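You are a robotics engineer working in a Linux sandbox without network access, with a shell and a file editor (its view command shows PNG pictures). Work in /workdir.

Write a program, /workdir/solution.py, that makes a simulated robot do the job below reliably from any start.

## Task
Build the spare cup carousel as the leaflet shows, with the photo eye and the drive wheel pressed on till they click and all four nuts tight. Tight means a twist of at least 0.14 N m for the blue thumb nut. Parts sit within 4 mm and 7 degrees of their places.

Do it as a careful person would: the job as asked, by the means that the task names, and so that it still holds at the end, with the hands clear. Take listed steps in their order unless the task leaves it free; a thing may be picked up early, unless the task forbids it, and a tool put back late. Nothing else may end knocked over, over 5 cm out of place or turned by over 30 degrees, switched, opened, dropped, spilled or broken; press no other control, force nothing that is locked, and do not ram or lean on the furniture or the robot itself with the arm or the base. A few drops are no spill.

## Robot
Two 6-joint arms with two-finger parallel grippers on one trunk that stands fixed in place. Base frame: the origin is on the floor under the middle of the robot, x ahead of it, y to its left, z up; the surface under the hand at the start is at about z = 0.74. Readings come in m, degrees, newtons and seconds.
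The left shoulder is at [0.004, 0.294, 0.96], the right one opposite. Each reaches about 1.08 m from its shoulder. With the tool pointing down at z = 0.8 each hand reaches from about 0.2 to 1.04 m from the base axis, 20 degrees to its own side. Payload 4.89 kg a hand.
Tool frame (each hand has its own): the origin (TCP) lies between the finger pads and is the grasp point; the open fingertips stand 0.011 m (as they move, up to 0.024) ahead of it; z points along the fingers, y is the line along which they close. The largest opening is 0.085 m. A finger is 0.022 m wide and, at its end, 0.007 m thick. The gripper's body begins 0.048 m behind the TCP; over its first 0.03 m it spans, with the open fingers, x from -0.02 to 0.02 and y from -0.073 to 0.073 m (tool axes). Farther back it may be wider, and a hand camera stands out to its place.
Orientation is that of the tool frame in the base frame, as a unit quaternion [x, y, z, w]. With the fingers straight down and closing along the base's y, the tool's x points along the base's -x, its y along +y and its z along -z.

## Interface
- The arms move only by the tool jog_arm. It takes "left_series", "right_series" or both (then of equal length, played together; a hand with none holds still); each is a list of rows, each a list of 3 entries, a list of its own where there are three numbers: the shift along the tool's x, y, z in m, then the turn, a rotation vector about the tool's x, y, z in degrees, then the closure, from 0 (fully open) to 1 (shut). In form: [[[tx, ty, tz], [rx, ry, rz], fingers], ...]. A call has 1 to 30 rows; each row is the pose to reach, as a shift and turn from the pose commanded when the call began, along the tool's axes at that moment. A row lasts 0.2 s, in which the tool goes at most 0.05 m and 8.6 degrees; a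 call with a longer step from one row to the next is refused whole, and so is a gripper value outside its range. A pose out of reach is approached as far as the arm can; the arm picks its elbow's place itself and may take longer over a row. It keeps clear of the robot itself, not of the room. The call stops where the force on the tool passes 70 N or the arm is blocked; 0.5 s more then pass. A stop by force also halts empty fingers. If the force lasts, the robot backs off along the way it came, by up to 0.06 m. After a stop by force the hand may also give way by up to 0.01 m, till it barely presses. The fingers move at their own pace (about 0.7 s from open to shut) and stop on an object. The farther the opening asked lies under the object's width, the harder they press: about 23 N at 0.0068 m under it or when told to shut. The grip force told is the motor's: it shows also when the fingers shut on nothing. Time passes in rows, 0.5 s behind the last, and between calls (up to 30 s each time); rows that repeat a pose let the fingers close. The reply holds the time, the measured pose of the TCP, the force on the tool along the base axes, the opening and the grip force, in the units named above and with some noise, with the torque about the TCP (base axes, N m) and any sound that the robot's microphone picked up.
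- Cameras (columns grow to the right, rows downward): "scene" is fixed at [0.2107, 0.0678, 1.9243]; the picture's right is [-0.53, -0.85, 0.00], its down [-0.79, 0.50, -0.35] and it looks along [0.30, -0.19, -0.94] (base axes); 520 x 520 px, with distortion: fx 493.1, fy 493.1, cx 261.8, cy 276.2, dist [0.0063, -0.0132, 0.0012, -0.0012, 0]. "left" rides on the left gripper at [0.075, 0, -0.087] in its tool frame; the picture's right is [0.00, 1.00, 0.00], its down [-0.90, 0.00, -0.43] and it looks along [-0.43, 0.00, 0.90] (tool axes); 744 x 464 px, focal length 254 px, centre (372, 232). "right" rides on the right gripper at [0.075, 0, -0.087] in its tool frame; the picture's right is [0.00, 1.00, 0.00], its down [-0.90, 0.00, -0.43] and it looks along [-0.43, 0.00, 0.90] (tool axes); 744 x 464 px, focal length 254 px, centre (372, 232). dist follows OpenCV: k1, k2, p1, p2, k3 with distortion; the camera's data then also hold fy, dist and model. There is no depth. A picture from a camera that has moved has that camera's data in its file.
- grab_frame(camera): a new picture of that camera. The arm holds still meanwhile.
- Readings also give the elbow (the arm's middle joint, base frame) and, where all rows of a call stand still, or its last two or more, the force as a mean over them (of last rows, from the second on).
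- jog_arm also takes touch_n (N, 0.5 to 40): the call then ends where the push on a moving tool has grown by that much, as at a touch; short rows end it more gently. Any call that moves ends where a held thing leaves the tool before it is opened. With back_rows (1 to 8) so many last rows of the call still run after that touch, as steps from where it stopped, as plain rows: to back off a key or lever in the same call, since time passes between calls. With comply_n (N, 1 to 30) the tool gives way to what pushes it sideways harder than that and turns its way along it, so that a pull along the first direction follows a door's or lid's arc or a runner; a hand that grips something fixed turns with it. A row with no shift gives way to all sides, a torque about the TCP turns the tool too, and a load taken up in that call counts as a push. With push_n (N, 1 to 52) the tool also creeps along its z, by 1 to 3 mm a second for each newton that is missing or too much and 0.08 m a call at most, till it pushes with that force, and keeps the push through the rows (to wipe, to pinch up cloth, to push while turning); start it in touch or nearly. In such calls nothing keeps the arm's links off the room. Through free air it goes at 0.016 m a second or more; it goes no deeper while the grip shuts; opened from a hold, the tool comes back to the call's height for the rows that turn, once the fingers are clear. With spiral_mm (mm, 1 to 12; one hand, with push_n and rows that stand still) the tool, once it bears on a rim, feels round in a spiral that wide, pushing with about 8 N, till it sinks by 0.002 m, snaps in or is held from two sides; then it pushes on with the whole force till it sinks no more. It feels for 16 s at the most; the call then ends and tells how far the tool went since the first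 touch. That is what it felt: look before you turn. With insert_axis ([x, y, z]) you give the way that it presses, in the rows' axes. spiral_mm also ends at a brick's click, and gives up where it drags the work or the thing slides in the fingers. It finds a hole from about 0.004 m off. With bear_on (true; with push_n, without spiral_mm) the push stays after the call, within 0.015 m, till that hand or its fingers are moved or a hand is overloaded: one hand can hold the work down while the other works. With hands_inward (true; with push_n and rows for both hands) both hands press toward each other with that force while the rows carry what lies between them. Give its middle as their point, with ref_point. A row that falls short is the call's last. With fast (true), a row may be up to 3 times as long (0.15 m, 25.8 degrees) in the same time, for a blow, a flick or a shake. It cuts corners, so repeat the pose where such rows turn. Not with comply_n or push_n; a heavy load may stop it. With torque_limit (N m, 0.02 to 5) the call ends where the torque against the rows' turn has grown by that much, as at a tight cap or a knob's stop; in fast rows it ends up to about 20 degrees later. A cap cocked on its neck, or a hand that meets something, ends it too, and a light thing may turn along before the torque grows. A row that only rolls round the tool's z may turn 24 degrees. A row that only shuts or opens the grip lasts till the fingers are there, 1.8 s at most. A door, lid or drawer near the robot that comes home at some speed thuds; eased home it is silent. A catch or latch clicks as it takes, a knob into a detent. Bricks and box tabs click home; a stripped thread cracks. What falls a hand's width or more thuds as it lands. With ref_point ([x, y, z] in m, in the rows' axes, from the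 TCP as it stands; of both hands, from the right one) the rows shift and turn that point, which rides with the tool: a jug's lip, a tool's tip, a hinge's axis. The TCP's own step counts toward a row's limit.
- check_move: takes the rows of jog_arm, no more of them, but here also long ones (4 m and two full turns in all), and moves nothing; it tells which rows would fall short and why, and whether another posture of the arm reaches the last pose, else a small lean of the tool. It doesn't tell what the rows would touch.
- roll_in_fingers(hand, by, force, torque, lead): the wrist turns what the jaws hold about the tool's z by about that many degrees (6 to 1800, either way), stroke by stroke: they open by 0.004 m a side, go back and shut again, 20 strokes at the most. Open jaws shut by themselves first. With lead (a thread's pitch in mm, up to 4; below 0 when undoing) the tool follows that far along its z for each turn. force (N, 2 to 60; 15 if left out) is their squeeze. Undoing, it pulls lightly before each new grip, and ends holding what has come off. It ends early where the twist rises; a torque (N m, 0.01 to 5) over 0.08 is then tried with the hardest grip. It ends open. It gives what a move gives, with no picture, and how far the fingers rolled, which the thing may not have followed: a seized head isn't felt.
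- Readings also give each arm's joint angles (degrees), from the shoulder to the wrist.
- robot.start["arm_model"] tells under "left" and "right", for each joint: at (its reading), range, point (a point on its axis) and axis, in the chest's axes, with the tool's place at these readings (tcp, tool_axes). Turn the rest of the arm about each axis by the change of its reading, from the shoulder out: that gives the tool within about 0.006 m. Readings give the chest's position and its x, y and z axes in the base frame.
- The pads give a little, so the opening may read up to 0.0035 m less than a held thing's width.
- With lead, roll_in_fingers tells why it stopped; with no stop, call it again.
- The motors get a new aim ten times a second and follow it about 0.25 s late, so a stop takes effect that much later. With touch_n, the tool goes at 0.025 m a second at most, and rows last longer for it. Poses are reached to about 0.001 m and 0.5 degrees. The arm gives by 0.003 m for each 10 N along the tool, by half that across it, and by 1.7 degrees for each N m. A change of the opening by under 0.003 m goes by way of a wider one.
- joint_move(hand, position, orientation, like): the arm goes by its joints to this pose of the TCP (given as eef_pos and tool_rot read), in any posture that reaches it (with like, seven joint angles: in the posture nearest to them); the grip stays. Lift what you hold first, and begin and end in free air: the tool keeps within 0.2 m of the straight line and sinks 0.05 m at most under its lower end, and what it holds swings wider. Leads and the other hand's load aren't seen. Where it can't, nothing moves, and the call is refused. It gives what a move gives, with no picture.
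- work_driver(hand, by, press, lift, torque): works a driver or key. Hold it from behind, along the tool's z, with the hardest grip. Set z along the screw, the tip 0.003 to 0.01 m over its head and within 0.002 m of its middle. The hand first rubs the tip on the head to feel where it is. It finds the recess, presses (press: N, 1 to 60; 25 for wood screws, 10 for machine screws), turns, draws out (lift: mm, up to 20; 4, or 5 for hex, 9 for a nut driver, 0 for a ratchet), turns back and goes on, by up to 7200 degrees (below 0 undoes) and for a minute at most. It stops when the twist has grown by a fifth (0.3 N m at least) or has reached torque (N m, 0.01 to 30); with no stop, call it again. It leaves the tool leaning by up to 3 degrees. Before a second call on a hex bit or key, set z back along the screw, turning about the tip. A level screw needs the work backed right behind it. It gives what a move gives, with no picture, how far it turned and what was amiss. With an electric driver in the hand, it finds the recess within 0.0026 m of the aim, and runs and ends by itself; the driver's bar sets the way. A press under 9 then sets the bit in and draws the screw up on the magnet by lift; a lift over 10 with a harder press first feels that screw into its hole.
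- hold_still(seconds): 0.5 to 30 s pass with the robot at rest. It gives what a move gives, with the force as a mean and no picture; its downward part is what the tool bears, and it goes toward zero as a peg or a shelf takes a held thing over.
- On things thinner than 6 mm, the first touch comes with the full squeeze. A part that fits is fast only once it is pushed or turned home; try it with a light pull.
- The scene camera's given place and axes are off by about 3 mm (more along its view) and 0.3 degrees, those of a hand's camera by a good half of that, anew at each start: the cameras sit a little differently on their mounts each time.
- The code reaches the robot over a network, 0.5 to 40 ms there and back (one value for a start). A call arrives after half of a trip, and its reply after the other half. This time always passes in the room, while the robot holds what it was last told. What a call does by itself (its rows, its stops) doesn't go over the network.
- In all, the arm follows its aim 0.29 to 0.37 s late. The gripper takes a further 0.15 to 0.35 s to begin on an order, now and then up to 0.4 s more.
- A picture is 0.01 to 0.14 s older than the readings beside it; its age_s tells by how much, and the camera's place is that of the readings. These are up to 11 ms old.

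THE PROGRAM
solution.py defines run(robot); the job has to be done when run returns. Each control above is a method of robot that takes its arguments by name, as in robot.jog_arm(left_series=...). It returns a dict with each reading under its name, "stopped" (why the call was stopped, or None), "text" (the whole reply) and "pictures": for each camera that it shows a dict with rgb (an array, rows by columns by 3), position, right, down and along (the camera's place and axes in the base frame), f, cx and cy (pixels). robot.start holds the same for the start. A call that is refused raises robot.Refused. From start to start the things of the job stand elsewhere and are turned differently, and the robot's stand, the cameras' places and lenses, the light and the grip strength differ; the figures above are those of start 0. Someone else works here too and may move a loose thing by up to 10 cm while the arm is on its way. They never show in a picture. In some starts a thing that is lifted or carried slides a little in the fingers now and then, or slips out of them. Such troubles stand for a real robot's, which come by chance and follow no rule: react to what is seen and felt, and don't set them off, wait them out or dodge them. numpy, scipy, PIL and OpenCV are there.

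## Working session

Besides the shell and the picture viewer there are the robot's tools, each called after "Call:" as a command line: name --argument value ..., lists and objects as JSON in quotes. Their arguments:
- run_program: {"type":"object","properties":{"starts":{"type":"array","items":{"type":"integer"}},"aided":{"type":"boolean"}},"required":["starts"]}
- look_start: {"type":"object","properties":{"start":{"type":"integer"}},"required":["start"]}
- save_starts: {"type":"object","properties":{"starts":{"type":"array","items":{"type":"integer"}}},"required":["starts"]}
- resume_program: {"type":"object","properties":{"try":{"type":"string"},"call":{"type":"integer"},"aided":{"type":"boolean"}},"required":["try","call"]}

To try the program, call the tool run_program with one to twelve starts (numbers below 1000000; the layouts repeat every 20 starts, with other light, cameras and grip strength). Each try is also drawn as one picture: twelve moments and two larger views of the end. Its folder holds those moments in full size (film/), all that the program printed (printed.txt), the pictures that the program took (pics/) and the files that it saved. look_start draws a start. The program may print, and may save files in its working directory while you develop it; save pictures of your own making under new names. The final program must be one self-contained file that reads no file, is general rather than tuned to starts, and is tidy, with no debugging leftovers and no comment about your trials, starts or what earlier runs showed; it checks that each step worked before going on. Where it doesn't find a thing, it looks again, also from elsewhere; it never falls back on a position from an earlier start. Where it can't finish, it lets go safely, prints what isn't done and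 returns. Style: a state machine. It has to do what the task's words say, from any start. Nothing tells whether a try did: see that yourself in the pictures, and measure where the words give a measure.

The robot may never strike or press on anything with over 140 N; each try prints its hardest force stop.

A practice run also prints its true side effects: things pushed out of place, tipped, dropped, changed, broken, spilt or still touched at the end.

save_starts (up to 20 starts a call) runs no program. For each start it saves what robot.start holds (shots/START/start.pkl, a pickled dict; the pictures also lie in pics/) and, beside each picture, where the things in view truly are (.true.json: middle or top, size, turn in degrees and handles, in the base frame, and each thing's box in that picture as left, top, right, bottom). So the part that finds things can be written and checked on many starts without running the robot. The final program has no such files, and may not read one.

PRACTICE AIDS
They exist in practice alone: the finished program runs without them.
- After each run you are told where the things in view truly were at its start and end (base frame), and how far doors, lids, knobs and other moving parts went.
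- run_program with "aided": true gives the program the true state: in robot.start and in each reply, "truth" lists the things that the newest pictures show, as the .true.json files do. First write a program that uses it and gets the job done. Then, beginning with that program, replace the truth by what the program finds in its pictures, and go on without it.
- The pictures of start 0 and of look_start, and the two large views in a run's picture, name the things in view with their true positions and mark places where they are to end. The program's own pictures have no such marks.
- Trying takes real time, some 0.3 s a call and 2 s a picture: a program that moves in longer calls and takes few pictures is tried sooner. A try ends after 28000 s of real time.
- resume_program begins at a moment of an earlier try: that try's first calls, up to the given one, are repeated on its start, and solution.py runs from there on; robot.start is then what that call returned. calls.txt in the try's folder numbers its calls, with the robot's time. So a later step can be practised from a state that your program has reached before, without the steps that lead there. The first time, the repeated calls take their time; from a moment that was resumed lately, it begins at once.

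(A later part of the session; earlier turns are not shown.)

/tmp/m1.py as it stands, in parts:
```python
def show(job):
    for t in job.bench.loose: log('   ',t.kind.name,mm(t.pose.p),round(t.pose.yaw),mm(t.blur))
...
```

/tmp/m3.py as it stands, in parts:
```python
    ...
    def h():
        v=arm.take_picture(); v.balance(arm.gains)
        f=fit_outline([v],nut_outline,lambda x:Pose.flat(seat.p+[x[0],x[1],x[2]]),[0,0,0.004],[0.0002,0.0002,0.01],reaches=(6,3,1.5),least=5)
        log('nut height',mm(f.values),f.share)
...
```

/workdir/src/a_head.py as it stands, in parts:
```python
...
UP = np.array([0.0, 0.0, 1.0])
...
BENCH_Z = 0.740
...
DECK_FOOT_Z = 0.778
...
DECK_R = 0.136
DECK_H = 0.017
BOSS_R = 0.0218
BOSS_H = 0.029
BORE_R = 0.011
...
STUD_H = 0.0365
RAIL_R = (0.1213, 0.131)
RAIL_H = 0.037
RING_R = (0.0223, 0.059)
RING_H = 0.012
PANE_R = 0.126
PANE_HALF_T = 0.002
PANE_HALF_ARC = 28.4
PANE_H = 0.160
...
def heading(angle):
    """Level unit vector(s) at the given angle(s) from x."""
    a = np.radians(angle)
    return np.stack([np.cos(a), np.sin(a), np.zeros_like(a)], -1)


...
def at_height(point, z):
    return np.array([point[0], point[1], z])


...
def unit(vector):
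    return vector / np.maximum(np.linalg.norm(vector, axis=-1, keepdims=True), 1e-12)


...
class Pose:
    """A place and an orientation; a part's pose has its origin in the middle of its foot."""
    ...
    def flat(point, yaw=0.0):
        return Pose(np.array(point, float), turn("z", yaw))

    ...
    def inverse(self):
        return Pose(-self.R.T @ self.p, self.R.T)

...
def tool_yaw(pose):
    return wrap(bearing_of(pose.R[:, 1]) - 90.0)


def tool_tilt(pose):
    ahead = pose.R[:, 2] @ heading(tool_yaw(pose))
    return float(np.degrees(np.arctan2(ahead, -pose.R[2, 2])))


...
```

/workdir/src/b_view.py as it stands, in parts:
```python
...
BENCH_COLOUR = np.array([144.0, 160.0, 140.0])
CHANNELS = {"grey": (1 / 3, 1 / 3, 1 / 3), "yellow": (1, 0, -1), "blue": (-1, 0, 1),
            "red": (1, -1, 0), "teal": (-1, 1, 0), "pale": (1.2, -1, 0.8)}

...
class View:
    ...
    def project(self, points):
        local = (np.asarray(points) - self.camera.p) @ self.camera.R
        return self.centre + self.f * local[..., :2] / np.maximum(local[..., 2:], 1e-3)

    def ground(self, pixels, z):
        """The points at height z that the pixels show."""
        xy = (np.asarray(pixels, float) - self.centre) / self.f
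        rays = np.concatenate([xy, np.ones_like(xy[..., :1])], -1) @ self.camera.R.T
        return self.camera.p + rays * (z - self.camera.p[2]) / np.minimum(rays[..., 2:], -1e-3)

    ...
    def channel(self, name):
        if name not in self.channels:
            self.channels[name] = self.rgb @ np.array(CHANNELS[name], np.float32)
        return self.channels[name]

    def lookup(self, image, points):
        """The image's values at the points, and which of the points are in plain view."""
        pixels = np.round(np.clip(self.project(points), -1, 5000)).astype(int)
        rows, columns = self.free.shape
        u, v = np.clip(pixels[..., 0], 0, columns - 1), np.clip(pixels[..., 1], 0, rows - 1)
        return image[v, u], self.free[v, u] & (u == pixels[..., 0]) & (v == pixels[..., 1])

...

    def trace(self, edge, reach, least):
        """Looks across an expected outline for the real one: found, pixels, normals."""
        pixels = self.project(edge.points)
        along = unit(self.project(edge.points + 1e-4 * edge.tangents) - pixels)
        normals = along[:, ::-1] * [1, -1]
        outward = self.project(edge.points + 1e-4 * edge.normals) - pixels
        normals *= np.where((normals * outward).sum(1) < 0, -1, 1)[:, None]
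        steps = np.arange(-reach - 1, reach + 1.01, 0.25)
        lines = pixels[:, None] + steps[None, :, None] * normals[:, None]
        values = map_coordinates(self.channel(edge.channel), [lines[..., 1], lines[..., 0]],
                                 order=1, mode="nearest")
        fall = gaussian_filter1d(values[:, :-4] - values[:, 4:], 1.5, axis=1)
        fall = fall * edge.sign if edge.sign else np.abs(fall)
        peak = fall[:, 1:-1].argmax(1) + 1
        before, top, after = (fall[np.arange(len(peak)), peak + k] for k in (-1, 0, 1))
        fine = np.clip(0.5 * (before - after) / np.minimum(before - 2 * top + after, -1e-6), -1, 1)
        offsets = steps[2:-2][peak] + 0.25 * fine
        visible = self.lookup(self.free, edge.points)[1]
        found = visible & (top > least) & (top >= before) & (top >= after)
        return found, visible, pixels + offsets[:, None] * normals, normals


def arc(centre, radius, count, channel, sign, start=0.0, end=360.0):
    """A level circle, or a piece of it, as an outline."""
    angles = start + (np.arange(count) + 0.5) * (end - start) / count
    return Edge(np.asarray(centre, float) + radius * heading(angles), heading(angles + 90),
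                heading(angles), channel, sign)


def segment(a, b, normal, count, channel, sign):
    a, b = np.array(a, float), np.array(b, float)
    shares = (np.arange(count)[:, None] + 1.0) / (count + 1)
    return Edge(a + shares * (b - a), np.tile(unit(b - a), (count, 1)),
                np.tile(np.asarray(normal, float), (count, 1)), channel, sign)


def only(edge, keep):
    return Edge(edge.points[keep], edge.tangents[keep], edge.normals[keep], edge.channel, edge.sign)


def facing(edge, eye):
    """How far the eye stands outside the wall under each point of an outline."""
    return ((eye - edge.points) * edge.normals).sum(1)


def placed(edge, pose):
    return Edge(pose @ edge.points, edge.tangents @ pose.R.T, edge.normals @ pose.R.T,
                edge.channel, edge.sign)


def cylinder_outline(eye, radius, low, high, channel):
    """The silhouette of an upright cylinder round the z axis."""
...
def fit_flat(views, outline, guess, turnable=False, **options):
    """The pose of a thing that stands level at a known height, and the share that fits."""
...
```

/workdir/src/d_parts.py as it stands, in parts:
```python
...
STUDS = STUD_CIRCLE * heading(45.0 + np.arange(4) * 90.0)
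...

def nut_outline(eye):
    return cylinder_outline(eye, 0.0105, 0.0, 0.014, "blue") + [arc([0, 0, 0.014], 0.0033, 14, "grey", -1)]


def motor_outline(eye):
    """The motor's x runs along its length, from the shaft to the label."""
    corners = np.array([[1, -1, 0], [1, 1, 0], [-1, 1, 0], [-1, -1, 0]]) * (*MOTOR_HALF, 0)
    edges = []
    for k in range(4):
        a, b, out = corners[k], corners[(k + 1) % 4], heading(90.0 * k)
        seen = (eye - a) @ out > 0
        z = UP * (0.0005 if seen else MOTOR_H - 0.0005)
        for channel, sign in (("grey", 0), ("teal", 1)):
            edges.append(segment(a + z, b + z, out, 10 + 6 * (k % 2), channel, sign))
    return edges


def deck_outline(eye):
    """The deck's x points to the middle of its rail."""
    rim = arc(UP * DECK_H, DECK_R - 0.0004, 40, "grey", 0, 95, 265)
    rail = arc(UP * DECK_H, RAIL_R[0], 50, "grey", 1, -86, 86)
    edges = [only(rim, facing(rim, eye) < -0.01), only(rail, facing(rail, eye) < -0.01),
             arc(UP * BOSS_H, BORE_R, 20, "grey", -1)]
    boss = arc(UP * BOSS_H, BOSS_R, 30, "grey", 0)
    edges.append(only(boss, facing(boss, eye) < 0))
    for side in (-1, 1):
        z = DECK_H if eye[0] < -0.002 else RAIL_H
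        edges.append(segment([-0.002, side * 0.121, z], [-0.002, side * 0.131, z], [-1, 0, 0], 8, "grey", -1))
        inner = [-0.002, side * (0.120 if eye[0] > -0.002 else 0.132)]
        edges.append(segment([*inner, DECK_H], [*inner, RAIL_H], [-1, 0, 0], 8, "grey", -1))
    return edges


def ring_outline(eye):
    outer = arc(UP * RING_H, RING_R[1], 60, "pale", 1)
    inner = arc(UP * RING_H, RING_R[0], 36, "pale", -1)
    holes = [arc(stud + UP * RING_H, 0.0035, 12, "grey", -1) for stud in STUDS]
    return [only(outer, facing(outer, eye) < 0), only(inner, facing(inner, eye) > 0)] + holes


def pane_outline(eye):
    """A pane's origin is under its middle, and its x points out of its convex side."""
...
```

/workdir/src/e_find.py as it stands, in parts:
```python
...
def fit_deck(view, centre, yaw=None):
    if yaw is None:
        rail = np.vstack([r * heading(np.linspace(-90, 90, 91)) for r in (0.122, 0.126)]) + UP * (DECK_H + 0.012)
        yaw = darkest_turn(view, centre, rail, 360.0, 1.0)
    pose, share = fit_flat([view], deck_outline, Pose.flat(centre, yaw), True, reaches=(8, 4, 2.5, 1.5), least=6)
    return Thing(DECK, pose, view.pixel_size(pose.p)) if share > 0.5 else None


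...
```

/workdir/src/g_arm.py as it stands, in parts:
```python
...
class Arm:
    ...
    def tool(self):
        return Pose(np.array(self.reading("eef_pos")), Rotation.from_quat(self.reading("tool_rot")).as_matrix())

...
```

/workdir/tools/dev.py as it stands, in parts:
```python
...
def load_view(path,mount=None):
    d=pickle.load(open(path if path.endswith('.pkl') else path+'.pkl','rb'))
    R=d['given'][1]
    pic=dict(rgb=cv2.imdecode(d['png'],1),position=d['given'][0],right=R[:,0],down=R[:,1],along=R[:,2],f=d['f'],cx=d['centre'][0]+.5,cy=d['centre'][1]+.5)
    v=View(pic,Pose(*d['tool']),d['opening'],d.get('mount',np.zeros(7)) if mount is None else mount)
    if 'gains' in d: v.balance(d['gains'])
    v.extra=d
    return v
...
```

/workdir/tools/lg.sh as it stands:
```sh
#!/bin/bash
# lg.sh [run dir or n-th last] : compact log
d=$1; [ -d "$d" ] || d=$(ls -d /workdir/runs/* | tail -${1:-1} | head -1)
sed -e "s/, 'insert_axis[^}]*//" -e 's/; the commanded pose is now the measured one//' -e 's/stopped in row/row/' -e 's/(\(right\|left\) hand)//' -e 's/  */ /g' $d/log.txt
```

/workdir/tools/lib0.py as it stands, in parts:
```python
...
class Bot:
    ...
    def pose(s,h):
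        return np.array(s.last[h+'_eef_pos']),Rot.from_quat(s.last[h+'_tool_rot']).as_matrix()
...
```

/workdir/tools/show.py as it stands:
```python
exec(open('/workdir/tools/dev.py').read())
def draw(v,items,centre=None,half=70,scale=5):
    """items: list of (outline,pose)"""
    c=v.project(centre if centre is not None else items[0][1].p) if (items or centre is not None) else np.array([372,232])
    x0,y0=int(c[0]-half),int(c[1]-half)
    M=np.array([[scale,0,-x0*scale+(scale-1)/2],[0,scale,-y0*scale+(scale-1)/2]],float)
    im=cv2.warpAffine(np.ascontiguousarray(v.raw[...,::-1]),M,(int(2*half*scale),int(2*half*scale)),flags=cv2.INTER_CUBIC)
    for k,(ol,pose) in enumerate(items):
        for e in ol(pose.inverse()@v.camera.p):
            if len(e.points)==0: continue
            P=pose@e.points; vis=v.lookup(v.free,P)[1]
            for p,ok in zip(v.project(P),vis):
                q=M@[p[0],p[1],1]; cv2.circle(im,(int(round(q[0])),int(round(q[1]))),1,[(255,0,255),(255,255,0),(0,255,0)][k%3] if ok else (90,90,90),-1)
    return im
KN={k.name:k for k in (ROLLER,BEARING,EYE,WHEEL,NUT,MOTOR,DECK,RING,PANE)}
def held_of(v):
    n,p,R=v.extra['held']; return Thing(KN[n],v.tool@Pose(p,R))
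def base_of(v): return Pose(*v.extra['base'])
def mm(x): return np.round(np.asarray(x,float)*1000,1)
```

View /workdir/view/a.png

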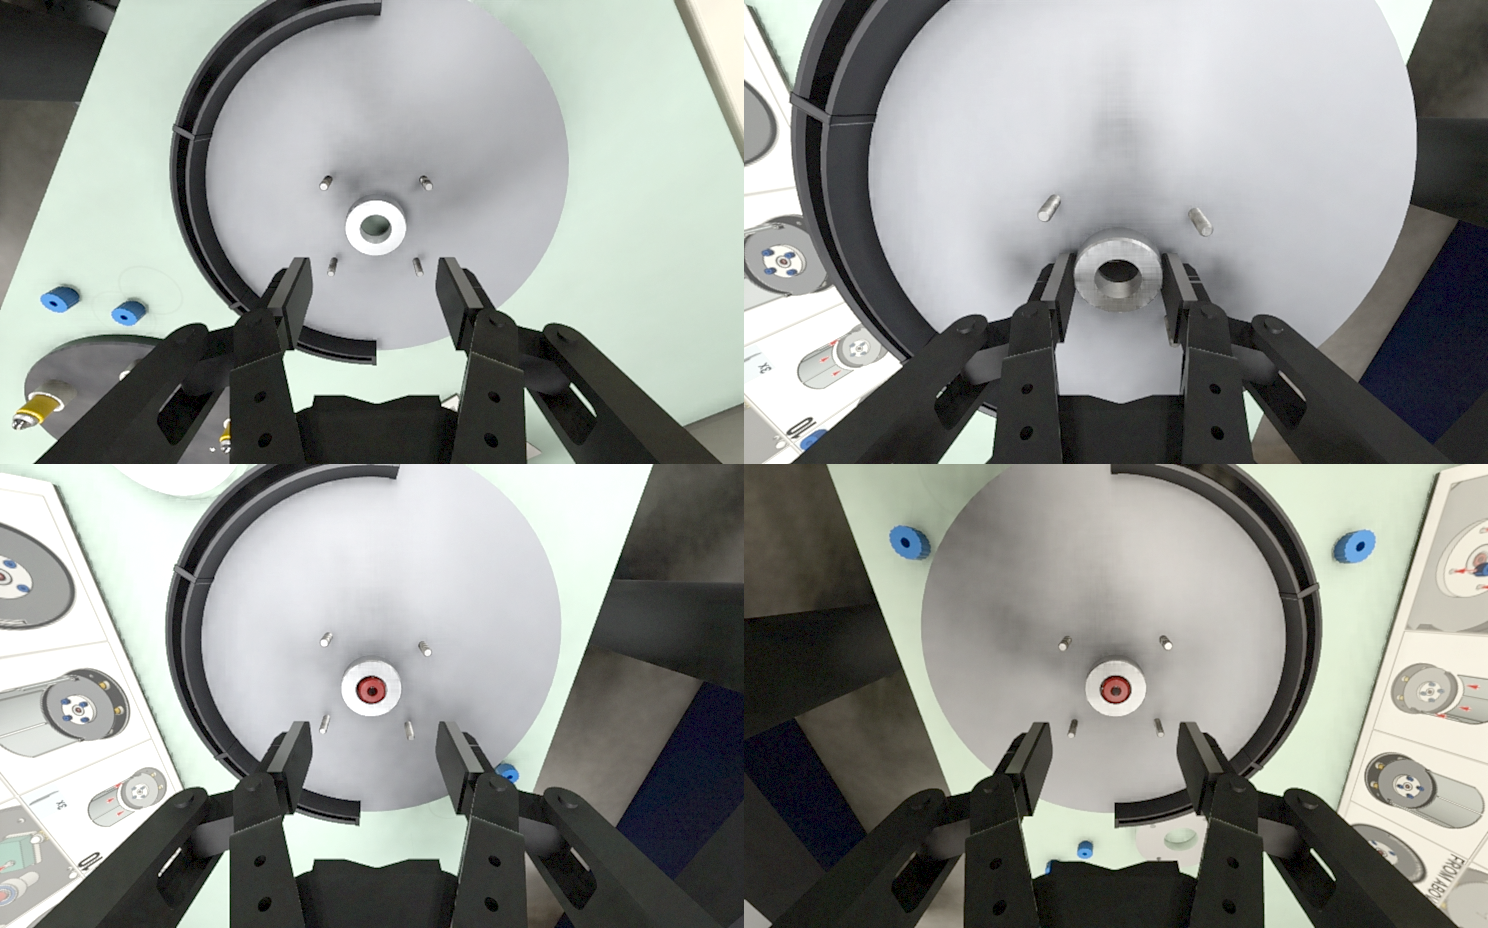

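View /workdir/view/b.png

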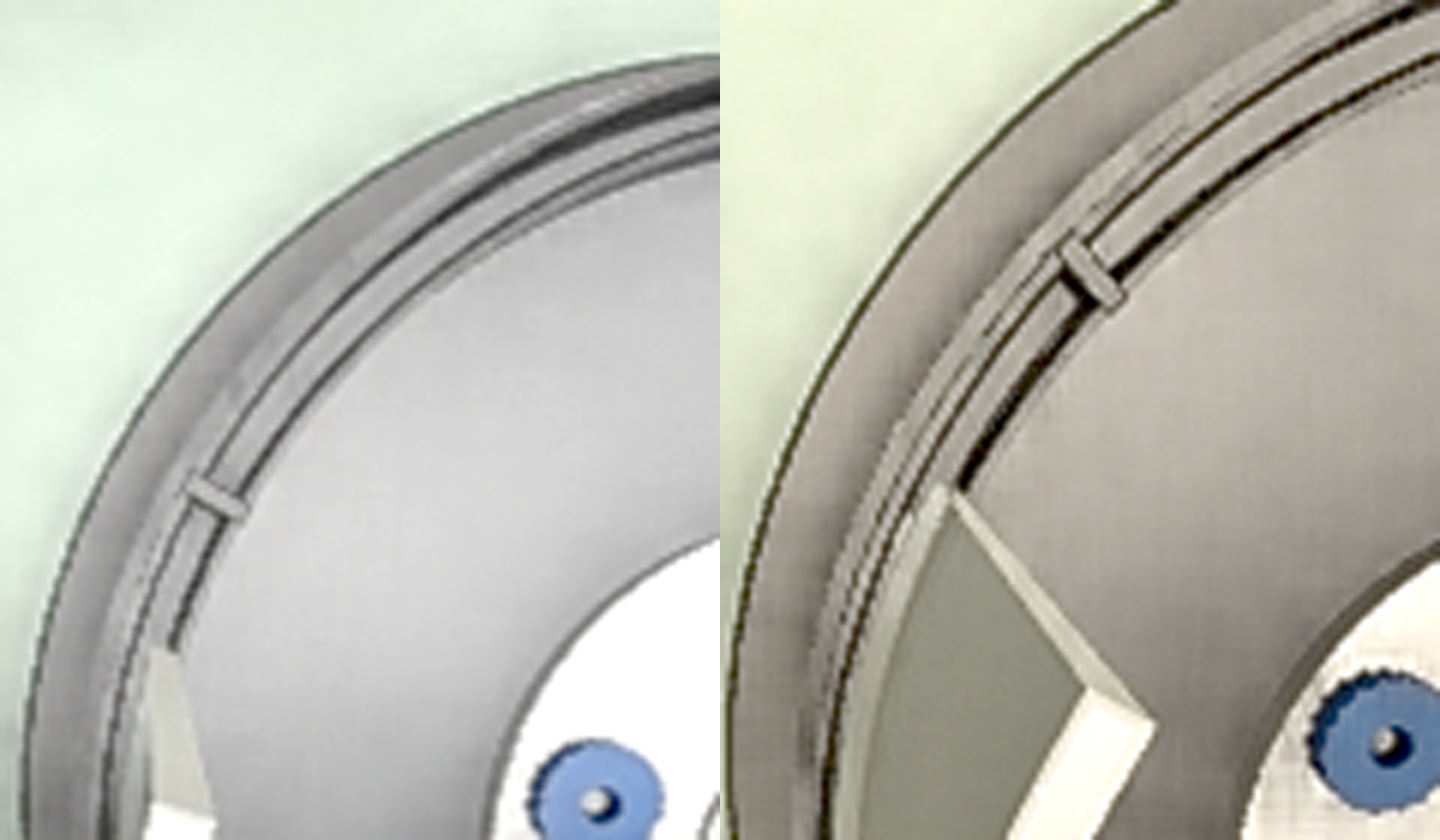

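```bash
cd /workdir; cat > /tmp/a.py <<'P'
exec(open('/workdir/tools/show.py').read())
def full(eye):
    e=pane_outline(eye)
    for side in (-1,1):
        p=np.array([-PANE_R,0,0])+PANE_R*heading(side*PANE_HALF_ARC)
        e.append(segment(p,p+UP*PANE_H,[1,0,0],30,'pale',1))
    return e
def rail(eye):
    e=deck_outline(eye)
    for a in (-90,-30,30,90): e.append(segment(0.118*heading(a)+UP*RAIL_H,0.134*heading(a)+UP*RAIL_H,[1,0,0],6,'pale',1))
    return e
ims=[]
for r,n,yaw in [(0,327,4),(1,349,-8)]:
    v=load_view(f'runs/012_start{r}/v{n}'); h=held_of(v)
    d,sh=fit_flat([v],deck_outline,Pose.flat(base_of(v).p+UP*DECK_FOOT_Z,yaw),True,reaches=(8,4,2,1.5),least=6); print(d.p,d.yaw,sh, h.pose.p,h.pose.yaw, tool_yaw(v.tool), tool_tilt(v.tool))
    v.raw=np.clip((v.raw/255.)**0.6*255,0,255).astype(np.uint8)
    ims.append(draw(v,[(full,h.pose),(rail,d)],v.ground([420,190],0.9),160,2.6))
cv2.imwrite('view/a.png',np.hstack(ims))
P
python3 /tmp/a.py
```

```text
[ 0.64440273 -0.02568355  0.77797823] -0.07963637701468418 0.9603960396039604 [0.71112305 0.08279312 0.82420295] 59.03488038355832 148.95617095284774 -12.175680757488692
[0.59395996 0.07221267 0.77794171] -11.380868093394218 0.7251908396946565 [0.65874473 0.1811486  0.82349979] 60.22857884032991 150.20365398535233 -0.11078350638882882
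```

View /workdir/view/a.png

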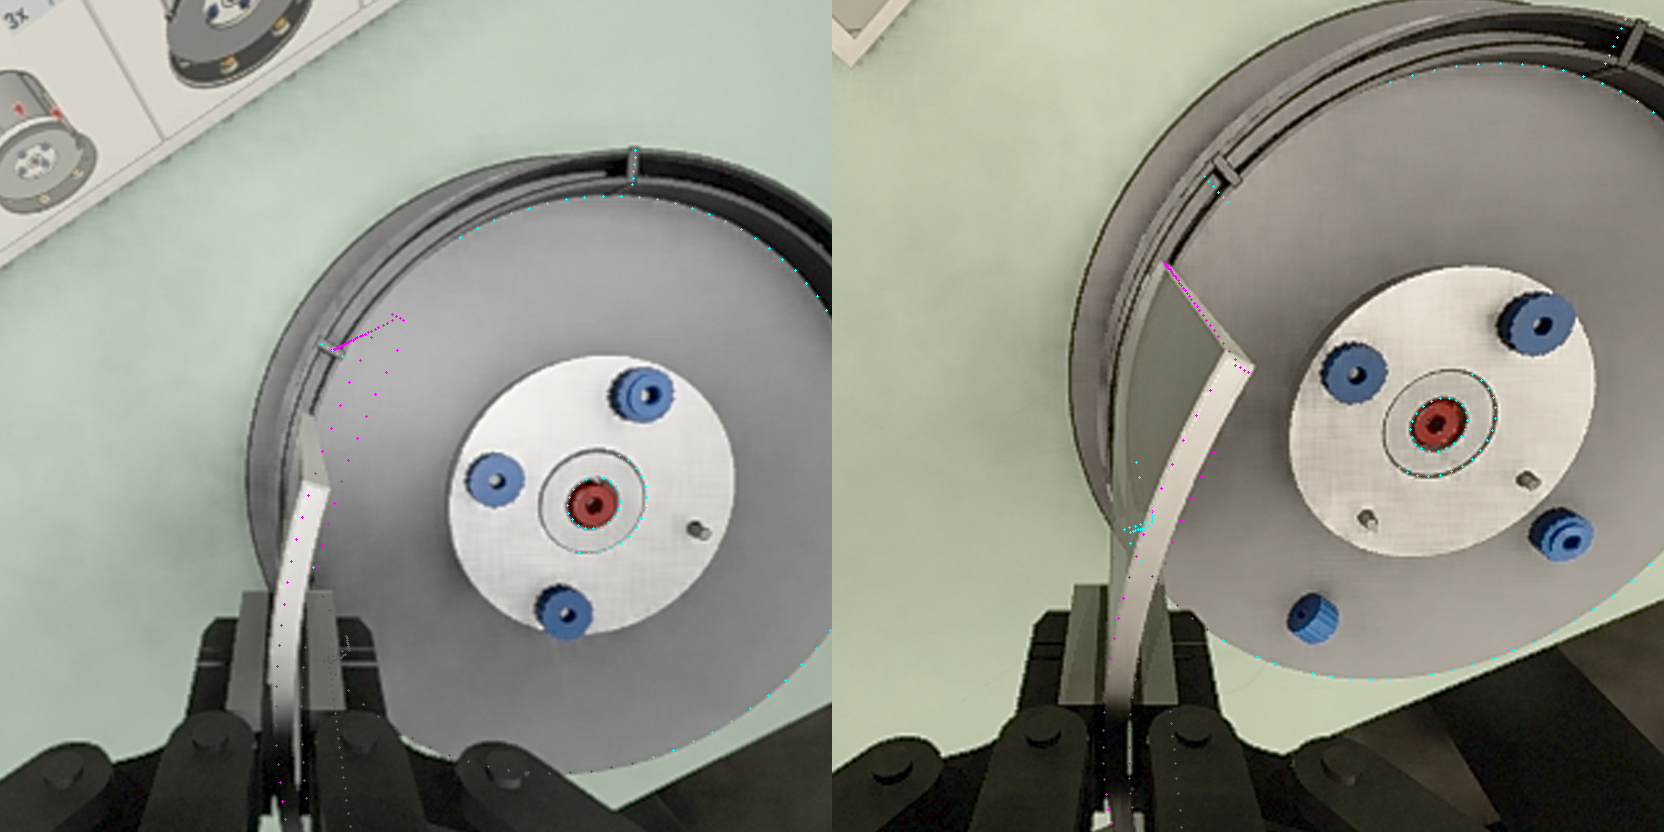

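```bash
cd /workdir; cat > /tmp/a.py <<'P'
exec(open('/workdir/tools/show.py').read())
# polar unwrap of rail in several views
rows=[]
for r,n,z in [(0,170,BENCH_Z),(0,181,DECK_FOOT_Z),(1,180,BENCH_Z),(1,194,DECK_FOOT_Z),(0,327,DECK_FOOT_Z)]:
    v=load_view(f'runs/012_start{r}/v{n}')
    c=at_height(v.tool.p,z) if n!=327 else base_of(v).p+UP*z
    d=fit_deck(v,c,None if n!=327 else 0.0); print(mm(d.pose.p),d.pose.yaw, mm(d.pose.inverse()@v.camera.p))
    A=np.arange(-95,95,0.125); R=np.arange(0.110,0.142,0.00025)
    P=d.pose@(R[:,None,None]*heading(A)[None]+UP*0.0355)
    px=v.project(P).astype(np.float32)
    im=cv2.remap(np.ascontiguousarray(v.raw[...,::-1]),px,None,cv2.INTER_CUBIC)
    im=np.clip((im/255.)**0.5*330,0,255).astype(np.uint8)
    for rr in (0.121,0.126,0.131): im[int(round((rr-0.110)/0.00025)),::16]=(255,0,255)
    for a in (-90,-30,30,90): im[::6,int((a+95)/0.125)]=(0,255,255)
    rows.append(im)
cv2.imwrite('view/a.png',np.vstack(rows))
# nut geometry
V=[load_view(f'runs/012_start{r}/v{n}') for r,n in [(0,217),(0,248),(0,272),(1,216),(1,247),(1,267),(1,287)]]
W=[(load_view(f'runs/012_start{r}/v{n}'),z) for r,n,z in [(0,209,.74),(0,242,.74),(0,267,.74),(1,211,.74),(1,241,.74),(1,260,.74),(0,239,.807),(0,264,.807),(1,238,.807)]]
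for R,low,top,hr in [(0.0105,0,0.014,0.0033),(0.0105,0.002,0.014,0.0033),(0.0105,0.003,0.014,0.0033),(0.0105,0.004,0.014,0.0033),(0.0107,0.003,0.014,0.0033),(0.0107,0.004,0.014,0.0033),(0.0107,0.004,0.0145,0.0033),(0.0103,0.003,0.014,0.0033),(0.0107,0.005,0.014,0.0033)]:
    ol=lambda eye: cylinder_outline(eye,R,low,top,'blue')+[arc([0,0,top],hr,14,'blue',-1)]
    s=[];dx=[]
    for v in V:
        h=held_of(v); p,sh=fit_flat([v],ol,h.pose,reaches=(6,3,1.5),least=4); s.append(sh); dx.append((v.tool.inverse()@p.p)[0])
    t=[]
    for v,z in W:
        c=at_height(v.tool.p,z); p,sh=fit_flat([v],ol,Pose.flat(c),reaches=(12,6,3,1.5),least=4); t.append(sh)
    print(R,low,top,np.round(s,2),mm(dx),np.round(t,2))
P
python3 /tmp/a.py
```

```text
[644.9 360.5 740. ] -137.16641211359885 [  1.9 -75.4 190.7]
[645.3 -26.5 778. ] -5.85956518518099 [  7.9 -73.6 192.8]
[644.1 474.2 740. ] 161.47553472360227 [  0.9  76.  192.1]
[594.5  75.1 778. ] -0.11598024675426066 [ -1.1  72.  191.3]
[644.4 -25.7 778. ] -0.07993113730987796 [111.5  81.2 300.7]
0.0105 0 0.014 [0.58 0.59 0.43 0.25 0.29 0.27 0.12] [-0.6 -0.6  1.1 -1.4 -2.1  0.3 -0.9] [0.74 0.79 0.76 0.59 0.67 0.74 0.74 0.71 0.58]
0.0105 0.002 0.014 [0.74 0.63 0.58 0.21 0.26 0.25 0.21] [-0.8 -0.8  0.8 -0.2 -1.  -0.4 -0.7] [0.97 0.96 0.99 0.73 0.73 0.81 0.81 0.82 0.59]
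0.0105 0.003 0.014 [0.9  0.83 0.72 0.22 0.26 0.31 0.28] [-0.9 -0.7  1.   0.3 -0.4 -0.1 -0.6] [0.99 0.93 0.99 0.81 0.88 0.86 0.99 0.92 0.62]
0.0105 0.004 0.014 [0.94 0.94 0.83 0.24 0.35 0.41 0.3 ] [-0.6 -0.5  1.2  0.7  0.2  0.  -0.2] [0.97 0.93 1.   0.83 0.9  0.93 1.   0.96 0.68]
0.0107 0.003 0.014 [0.6  0.67 0.62 0.22 0.24 0.26 0.19] [-0.9 -0.8  0.9  0.2 -0.6 -0.2 -0.4] [0.86 0.92 0.99 0.65 0.76 0.78 0.78 0.76 0.56]
0.0107 0.004 0.014 [0.88 0.81 0.72 0.23 0.27 0.33 0.3 ] [-0.7 -0.5  1.2  0.4  0.1 -0.  -0.3] [0.96 0.93 1.   0.71 0.86 0.83 0.93 0.85 0.57]
0.0107 0.004 0.0145 [0.65 0.71 0.65 0.23 0.24 0.23 0.26] [-0.5 -0.4  1.4  0.5 -0.1 -0.  -0. ] [0.9  0.92 1.   0.62 0.75 0.79 0.85 0.78 0.57]
0.0103 0.003 0.014 [0.96 0.92 0.81 0.25 0.34 0.45 0.32] [-0.8 -0.7  1.   0.5 -0.1 -0.2 -0.5] [0.92 0.93 0.97 0.78 0.88 0.85 1.   1.   0.74]
0.0107 0.005 0.014 [0.88 0.8  0.74 0.2  0.34 0.43 0.24] [-0.3 -0.2  1.5  1.1  0.5  0.3  0. ] [0.91 0.93 0.94 0.79 0.87 0.87 0.97 0.9  0.61]
```

View /workdir/view/a.png

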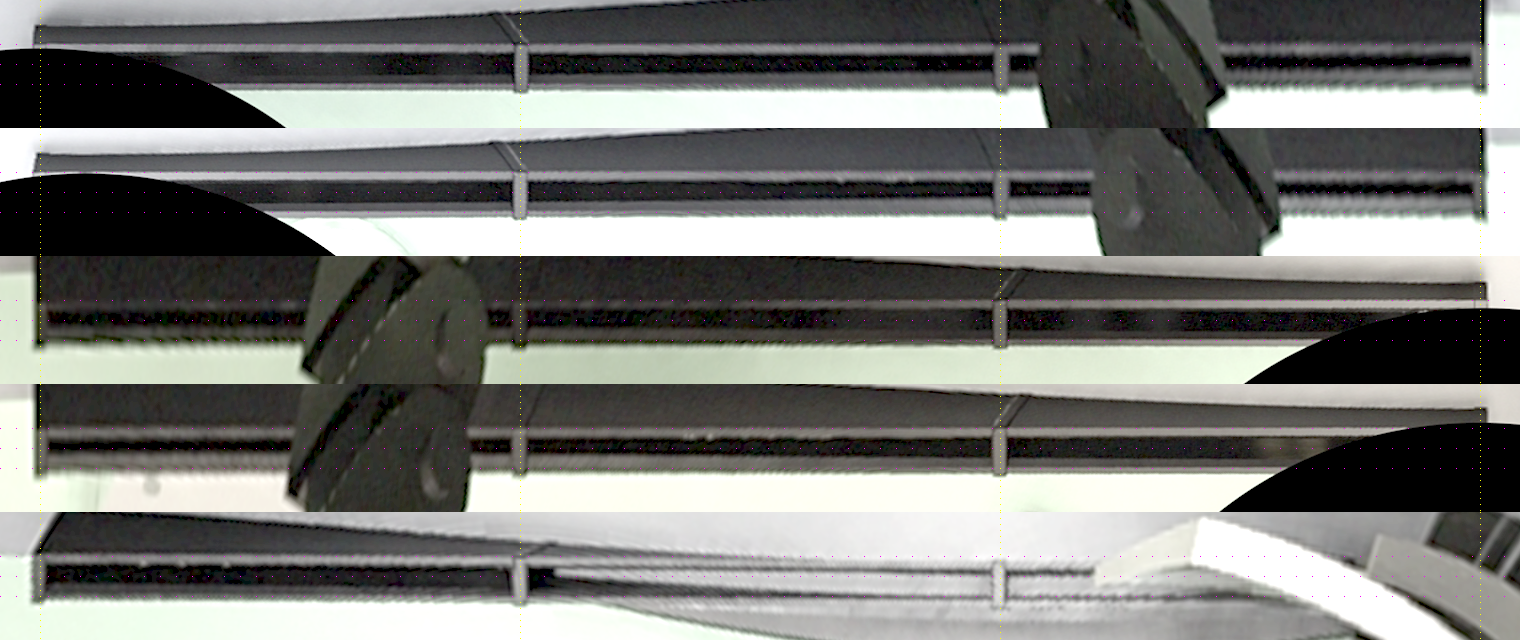

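```bash
cd /workdir; cat > /tmp/a.py <<'P'
exec(open('/workdir/tools/show.py').read())
ims=[];ims2=[]
ol=lambda eye: cylinder_outline(eye,0.0104,0.004,0.014,'blue')+[arc([0,0,0.014],0.0033,14,'blue',-1)]
for r,n in [(0,217),(1,216),(1,247),(1,287)]:
    v=load_view(f'runs/012_start{r}/v{n}'); h=held_of(v)
    c=v.project(h.pose@np.array([0,0,0.014])).astype(int); print(v.gains, v.rgb[c[1]-38:c[1]+22:4,c[0]+9].round().astype(int).tolist())
    raw=v.raw
    v.raw=np.clip((raw/255.)**0.5*255,0,255).astype(np.uint8); ims.append(draw(v,[(ol,h.pose)],h.pose.p,45,4))
    b=v.channel('blue'); v.raw=np.repeat(np.clip(128+b*3,0,255)[...,None],3,2).astype(np.uint8); ims2.append(draw(v,[],h.pose.p,45,4))
cv2.imwrite('view/a.png',np.vstack([np.hstack(ims),np.hstack(ims2)]))
P
python3 /tmp/a.py
```

```text
[1.00699301 0.99378882 1.01449275] [[102, 100, 99], [80, 78, 77], [79, 77, 76], [47, 52, 64], [9, 24, 54], [9, 23, 53], [6, 18, 49], [4, 16, 45], [3, 12, 41], [1, 11, 36], [4, 8, 25], [4, 9, 28], [3, 12, 32], [8, 19, 47], [29, 34, 50]]
[1.125      1.13475177 1.2173913 ] [[78, 75, 72], [65, 64, 58], [55, 54, 56], [7, 14, 30], [8, 15, 32], [7, 11, 26], [4, 8, 22], [4, 7, 18], [2, 5, 13], [2, 3, 9], [1, 5, 9], [2, 2, 7], [2, 2, 7], [0, 0, 2], [114, 111, 113]]
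[1.09923664 1.10344828 1.17647059] [[67, 63, 60], [63, 60, 56], [73, 70, 66], [7, 11, 21], [5, 12, 27], [7, 13, 29], [1, 3, 9], [2, 3, 6], [3, 3, 6], [2, 2, 6], [1, 2, 5], [2, 2, 6], [1, 3, 7], [4, 7, 14], [93, 90, 87]]
[0.96       0.96385542 1.02941176] [[67, 65, 61], [41, 40, 37], [41, 38, 34], [6, 6, 8], [5, 6, 11], [4, 5, 11], [4, 11, 30], [0, 5, 19], [1, 3, 13], [1, 3, 8], [2, 3, 8], [4, 5, 9], [4, 5, 10], [5, 7, 14], [84, 84, 85]]
```

View /workdir/view/a.png

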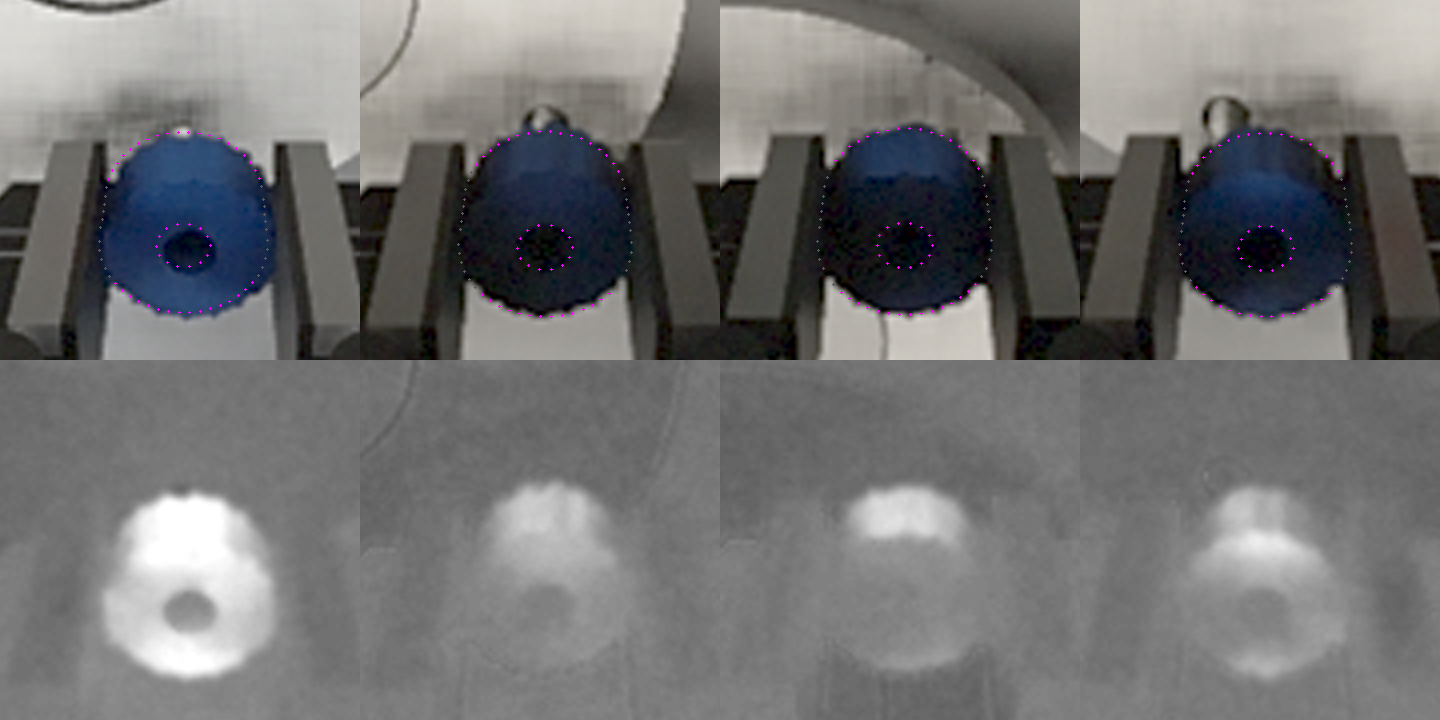

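```bash
cd /workdir; for s in 0 1; do tools/lg.sh runs/012_start$s | awk '/-- choose thumb nut 12/{exit} /^-- choose/{printf "\n%s:", $3} /^(held|base|deck|touch|pushed|clicked|check)/{printf " %s;", $0} /heard/{printf " HEARD;"}' | sed -e 's/\([0-9]\.[0-9][0-9]\)[0-9]*/\1/g' -e 's/\[ /[/g'; echo; done
```

```text
ball: held [0.5 0.7 -0. ] 0.87 free [0. 0.7 1.5] [-0.3 1.2 0. ] 0.87; base [-0. 0.3 0. ] -0.00 0.94; touch [0.7 -0.3 0. ]; check [1.2 -0.2 0. ] 0.0 0.59;
ball: held [-0. 0.7 -0. ] 0.91 free [-0.9 0.6 2.3] [0.4 1.3 -0. ] 0.9; base [-0. 0.3 0. ] -0.03 0.85; touch [-0.1 0.2 0.3]; check [0. 0.2 0. ] 0.0 0.53;
ball: held [-0.2 0.9 -0. ] 0.88 free [-1.1 0.9 2.5] [-0.1 1.4 0. ] 0.93; base [0. -0.1 0. ] -0.02 0.98; touch [0.1 0.1 0.1]; check [0.5 0. 0. ] 0.0 0.65;
ball: held [0.1 0.6 -0. ] 0.81 free [-1.5 0.5 4. ] [-0.4 1.9 0. ] 0.85; base [0.5 -0.3 0. ] -0.00 0.91; touch [0.4 0.6 0.2]; check [0.9 0.9 0. ] 0.0 0.68;
ball: held [-0.1 0.8 -0. ] 0.85 free [-1.7 0.6 3.9] [-0. 1.8 0. ] 0.84; base [0.4 0.2 0. ] -0.00 0.75; touch [0. -0.1 -0.1]; check [0.3 0.1 0. ] 0.0 0.59;
ball: held [0.9 0.9 -0. ] 0.83 free [0.3 0.8 2.2] [-0.1 2.2 0. ] 0.9; base [-0.1 0.3 0. ] -0.02 0.70; touch [0.6 0.5 0. ]; check [0.7 0.2 0. ] 0.0 0.60;
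bearing: held [-0.5 0.9 0. ] 1.0 free [-0.8 0.8 0.3] [0.1 0. 0. ] 0.98; base [-0. 0.4 0. ] 0.00 0.81; touch [-0.1 0.2 13.9]; pushed [0.4 0.1 -0.1]; check [0.5 -0. 0. ] 0.0 1.0;
photo: held [0.1 0.8 0. ] 0.79 free [-0.3 0.8 1.2] [-0.1 4.7 0. ] 0.9; base [-0.2 0. 0. ] -0.00 0.8; HEARD; touch [-0.2 -0.4 0.5]; clicked True -4.8; HEARD; check [-0.1 0. 0. ] 0.0 0.88;
gear: held [4.9 0.6 -0. ] 0.57 free [-4.5 -0.8 7.4] [0.5 7.2 1. ] 0.47; base [-0. 0.2 0. ] 0.00 0.86; touch [-0.2 -0.5 0. ]; check [-0.2 0.1 0. ] -0.05 0.90;
drive: held [-1.4 0.6 0. ] 0.95 free [-1.2 0.5 -0.1] [0.1 0.4 0. ] 0.95; base [0.1 0.1 0. ] 0.02 0.86; touch [0.6 0.1 8.6]; HEARD; pushed [0.5 0.5 -17.9]; clicked True -18.0; check [0.5 0.8 0. ] 0.0 0.96;
deck: held [0.8 0.3 0. ] 0.16 free [0.6 1.4 0.6] [-1.1 0.3 0. ] 0.77; touch [0.6 0.1 1.4]; check [0.2 -0.5 0. ] 0.89 0.76;
hub: held [0.1 0.7 0. ] 0.97 free [0.1 0.7 0.1] [0. 0.1 0.1] 0.97; deck [-0.9 1.1 0. ] 1.13 0.51; touch [0.3 -0.9 19.8]; pushed [0.9 -3.7 19.4]; held [-0.2 0.2 -0. ] 1.0 free [-0.1 0.1 -0.1] [0.1 0.2 0.1] 1.0; deck [-1.6 0.5 0. ] 1.43 0.53; touch [-0.2 -1.1 19.4]; pushed [3.8 0.7 8.9]; check [3.3 0.4 0. ] -0.82 0.88;

ball: held [0.1 -0.8 0. ] 1.0 free [-1.1 -0.8 2.8] [0.3 1.1 -0. ] 0.97; base [-0.2 0.7 0. ] -0.00 0.94; touch [0. 0.4 0.2]; check [0.5 0.4 0. ] 0.0 0.54;
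ball: held [0.6 -0.8 -0. ] 0.85 free [0.6 -0.8 0.4] [-0. 0.5 0. ] 0.88; base [-0.4 0.3 0. ] 0.01 0.75; touch [-0. 0.1 0.2]; check [0.7 0.7 0. ] 0.0 0.53;
ball: held [1.2 -1.2 0. ] 0.90 free [1. -1.2 0.6] [0.3 0.6 -0. ] 0.95; base [-0.5 -0.2 0. ] 0.00 0.76; touch [-0.4 0.2 0.1]; check [-0.2 1. 0. ] 0.0 0.48;
ball: held [1.6 -0.8 0. ] 0.85 free [0.9 -0.8 1.8] [-0.1 0.6 0. ] 0.83; base [0.1 -0.3 0. ] -0.04 0.94; touch [-0.3 0.2 0.2]; check [0.5 1.1 0. ] 0.0 0.60;
ball: held [0.9 -1. -0. ] 0.88 free [-0.2 -0.8 2.7] [-0.2 1.2 0. ] 0.93; base [0.2 0.1 0. ] -0.00 0.82; touch [-0.1 0.2 0.3]; check [0.5 0.4 0. ] 0.0 0.62;
ball: held [0.3 -0.8 -0. ] 0.80 free [0.3 -0.7 1.4] [-0.3 3.1 0. ] 0.94; base [-0.4 0.1 0. ] -0.02 0.56; touch [0.9 0.5 11.1]; pushed [1.7 1.1 -0. ]; check [1.7 1. 0. ] 0.0 0.57;
bearing: held [0.2 -1.2 0. ] 0.71 free [-0.1 -1.2 0.4] [0. -0.1 0. ] 0.7; base [-0. -0.1 0. ] -0.00 0.81; touch [0.1 -0.1 0.7]; check [0.4 0.1 0. ] 0.0 0.76;
photo: held [0.9 -0.7 -0. ] 0.73 free [2.1 -0.8 -1.3] [0.1 3. -0. ] 0.83; base [-0.1 0.3 0. ] 0.00 0.81; HEARD; touch [-0.1 0.3 0.3]; clicked True 0.2; check [-0.2 0.2 0. ] 0.0 1.0;
gear: held [0.2 -0.7 0. ] 0.44 free [0.7 -0.6 0.2] [0. -1.4 0.1] 0.39; base [0. 0.3 0. ] 0.03 0.85; touch [-0.4 0.3 0.2]; check [0.1 0.4 0. ] -0.65 0.76;
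drive: held [0.7 -0.4 -0. ] 0.96 free [1.4 -0.4 -0.7] [0.1 0.7 -0. ] 0.96; base [-0. 0.3 0. ] -0.06 0.78; HEARD; touch [0.1 0.6 0.7]; clicked True 0.5; check [0.3 0.3 0. ] 0.0 0.96;
deck: held [1.3 -0.7 -0.1] 0.41 free [0.9 -0.6 -0.8] [-0. -0.1 0. ] 0.77; touch [0. 0.2 -0.3]; check [-0.2 0.9 0. ] 0.18 0.94;
hub: held [0.4 0.4 0.1] 0.94 free [0.2 0.6 0.4] [0.3 -0. 0.3] 0.98; deck [-0.1 -0.1 0. ] -0.20 0.66; touch [-0.6 0. 8.6]; check [0.1 -0.1 0. ] -0.20 0.87;
```

```bash
cd /workdir; cp -r src src_v1; python3 - <<'P'
s=open('src/a_head.py').read()
s=s.replace('''RAIL_R = (0.1213, 0.131)
RAIL_H = 0.037
''','''STUD_R = 0.0025
RAIL_R = (0.1213, 0.1328)
RAIL_H = 0.0355
POST_H = 0.0365
POST_HALF_T = 0.0015
''')
s=s.replace('''RING_H = 0.012
''','''RING_H = 0.012
NUT_COLLAR = (0.0075, 0.004)
''')
open('src/a_head.py','w').write(s)

s=open('src/b_view.py').read()
s=s.replace('''"blue": (-1, 0, 1),
            "red": (1, -1, 0),''','''"blue": (-1, 0, 1), "navy": (-1, 0, 0.4),
            "red": (1, -1, 0),''')
old=s[s.index("    def trace(self, edge, reach, least):"):s.index("        steps = np.arange(-reach - 1")]
new='''    def across(self, edge):
        """The pixels of an outline, and the directions in the picture that lead out across it."""
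        pixels = self.project(edge.points)
        along = unit(self.project(edge.points + 1e-4 * edge.tangents) - pixels)
        normals = along[:, ::-1] * [1, -1]
        outward = self.project(edge.points + 1e-4 * edge.normals) - pixels
        return pixels, normals * np.where((normals * outward).sum(1) < 0, -1, 1)[:, None]

    def sample(self, channel, pixels):
        return map_coordinates(self.channel(channel), [pixels[..., 1], pixels[..., 0]], order=1, mode="nearest")

    def support(self, outline, pose):
        """How many points of an outline lie on an edge in the picture, less those that don't."""
        total = 0.0
        for edge in outline(pose.inverse() @ self.camera.p):
            edge = placed(edge, pose)
            pixels, normals = self.across(edge)
            fall = self.sample(edge.channel, pixels - normals) - self.sample(edge.channel, pixels + normals)
            fall = fall * edge.sign if edge.sign else np.abs(fall)
            total += (np.tanh(fall / 15) - 0.25) @ self.lookup(self.free, edge.points)[1]
        return total

    def likeliest(self, outline, poses):
        return max(poses, key=lambda pose: self.support(outline, pose))

    def trace(self, edge, reach, least):
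        """Looks across an expected outline for the real one: found, visible, pixels, normals."""
        pixels, normals = self.across(edge)
'''
s=s.replace(old,new)
s=s.replace('''        lines = pixels[:, None] + steps[None, :, None] * normals[:, None]
        values = map_coordinates(self.channel(edge.channel), [lines[..., 1], lines[..., 0]],
                                 order=1, mode="nearest")
''','''        values = self.sample(edge.channel, pixels[:, None] + steps[None, :, None] * normals[:, None])
''')
open('src/b_view.py','w').write(s)

s=open('src/d_parts.py').read()
old=s[s.index("def nut_outline"):s.index("def motor_outline")]
s=s.replace(old,'''def nut_outline(eye):
    return cylinder_outline(eye, 0.0103, NUT_COLLAR[1], 0.014, "navy") + [arc([0, 0, 0.014], 0.0033, 10, "blue", -1)]


''')
old=s[s.index("def deck_outline"):s.index("def ring_outline")]
s=s.replace(old,'''def deck_circles(eye):
    """The edges of the deck that tell where its middle is.  Its x points to the middle of its rail."""
    rim = arc(UP * DECK_H, DECK_R - 0.0004, 40, "grey", 0, 95, 265)
    rail = arc(UP * DECK_H, RAIL_R[0], 50, "grey", 1, -86, 86)
    boss = arc(UP * BOSS_H, BOSS_R, 30, "grey", 0)
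    return [only(rim, facing(rim, eye) < -0.01), only(rail, facing(rail, eye) < -0.01),
            only(boss, facing(boss, eye) < 0), arc(UP * BOSS_H, BORE_R, 20, "grey", -1)]


def deck_marks(eye, studs=STUDS):
    """The edges of the deck that tell how it is turned: the posts of its rail and its studs."""
    edges = [arc(stud + UP * STUD_H, STUD_R - 0.0004, 12, "grey", 1) for stud in studs]
    for angle in (-90.0, -30.0, 30.0, 90.0):
        for side in (-1, 1):
            out = heading(angle + side * 90.0)
            inner, outer = (r * heading(angle) + POST_HALF_T * out for r in RAIL_R)
            if angle * side < 90:
                edges.append(segment(inner + UP * POST_H, outer + UP * POST_H, out, 5, "grey", 1))
            else:
                seen = (eye - inner) @ out > 0
                z, corner = (DECK_H, inner) if seen else (POST_H, outer)
                edges.append(segment(inner + UP * z, outer + UP * z, out, 8, "grey", -1))
                corner = inner if seen == ((eye - inner) @ heading(angle) > 0) else outer
                corner = inner if (eye - inner) @ heading(angle) < 0 and not seen else outer
                edges.append(segment(corner + UP * DECK_H, corner + UP * POST_H, out, 8, "grey", -1))
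    return edges


def deck_outline(eye):
    return deck_circles(eye) + deck_marks(eye)


''')
open('src/d_parts.py','w').write(s)
P
cat > /tmp/a.py <<'P'
exec(open('/workdir/tools/show.py').read())
ims=[]
for r,n,z in [(0,170,BENCH_Z),(1,194,DECK_FOOT_Z),(0,205,DECK_FOOT_Z),(1,208,DECK_FOOT_Z)]:
    v=load_view(f'runs/012_start{r}/v{n}')
    c=at_height(v.tool.p,z) if n<200 else base_of(v).p+UP*z
    d=fit_deck(v,c,None if n<200 else 0.); print(mm(d.pose.p),d.pose.yaw)
    v.raw=np.clip((v.raw/255.)**0.6*255,0,255).astype(np.uint8)
    row=[draw(v,[(deck_outline,d.pose)],d.pose@(0.127*heading(a)+UP*0.028),24,7) for a in (-90,90,30)]
    row+=[draw(v,[(deck_outline,d.pose)],d.pose@(STUDS[k]+UP*0.033),12,14) for k in (0,2)]
    ims.append(np.hstack(row))
cv2.imwrite('view/a.png',np.vstack(ims))
P
python3 /tmp/a.py
```

```text
[645.1 360.7 740. ] -137.17195512496636
[594.3  75.1 778. ] -0.11476324483739042
[644.9 -24.6 778. ] 0.4097853716111206
[594.8  75.  778. ] -0.17716356032970118
```

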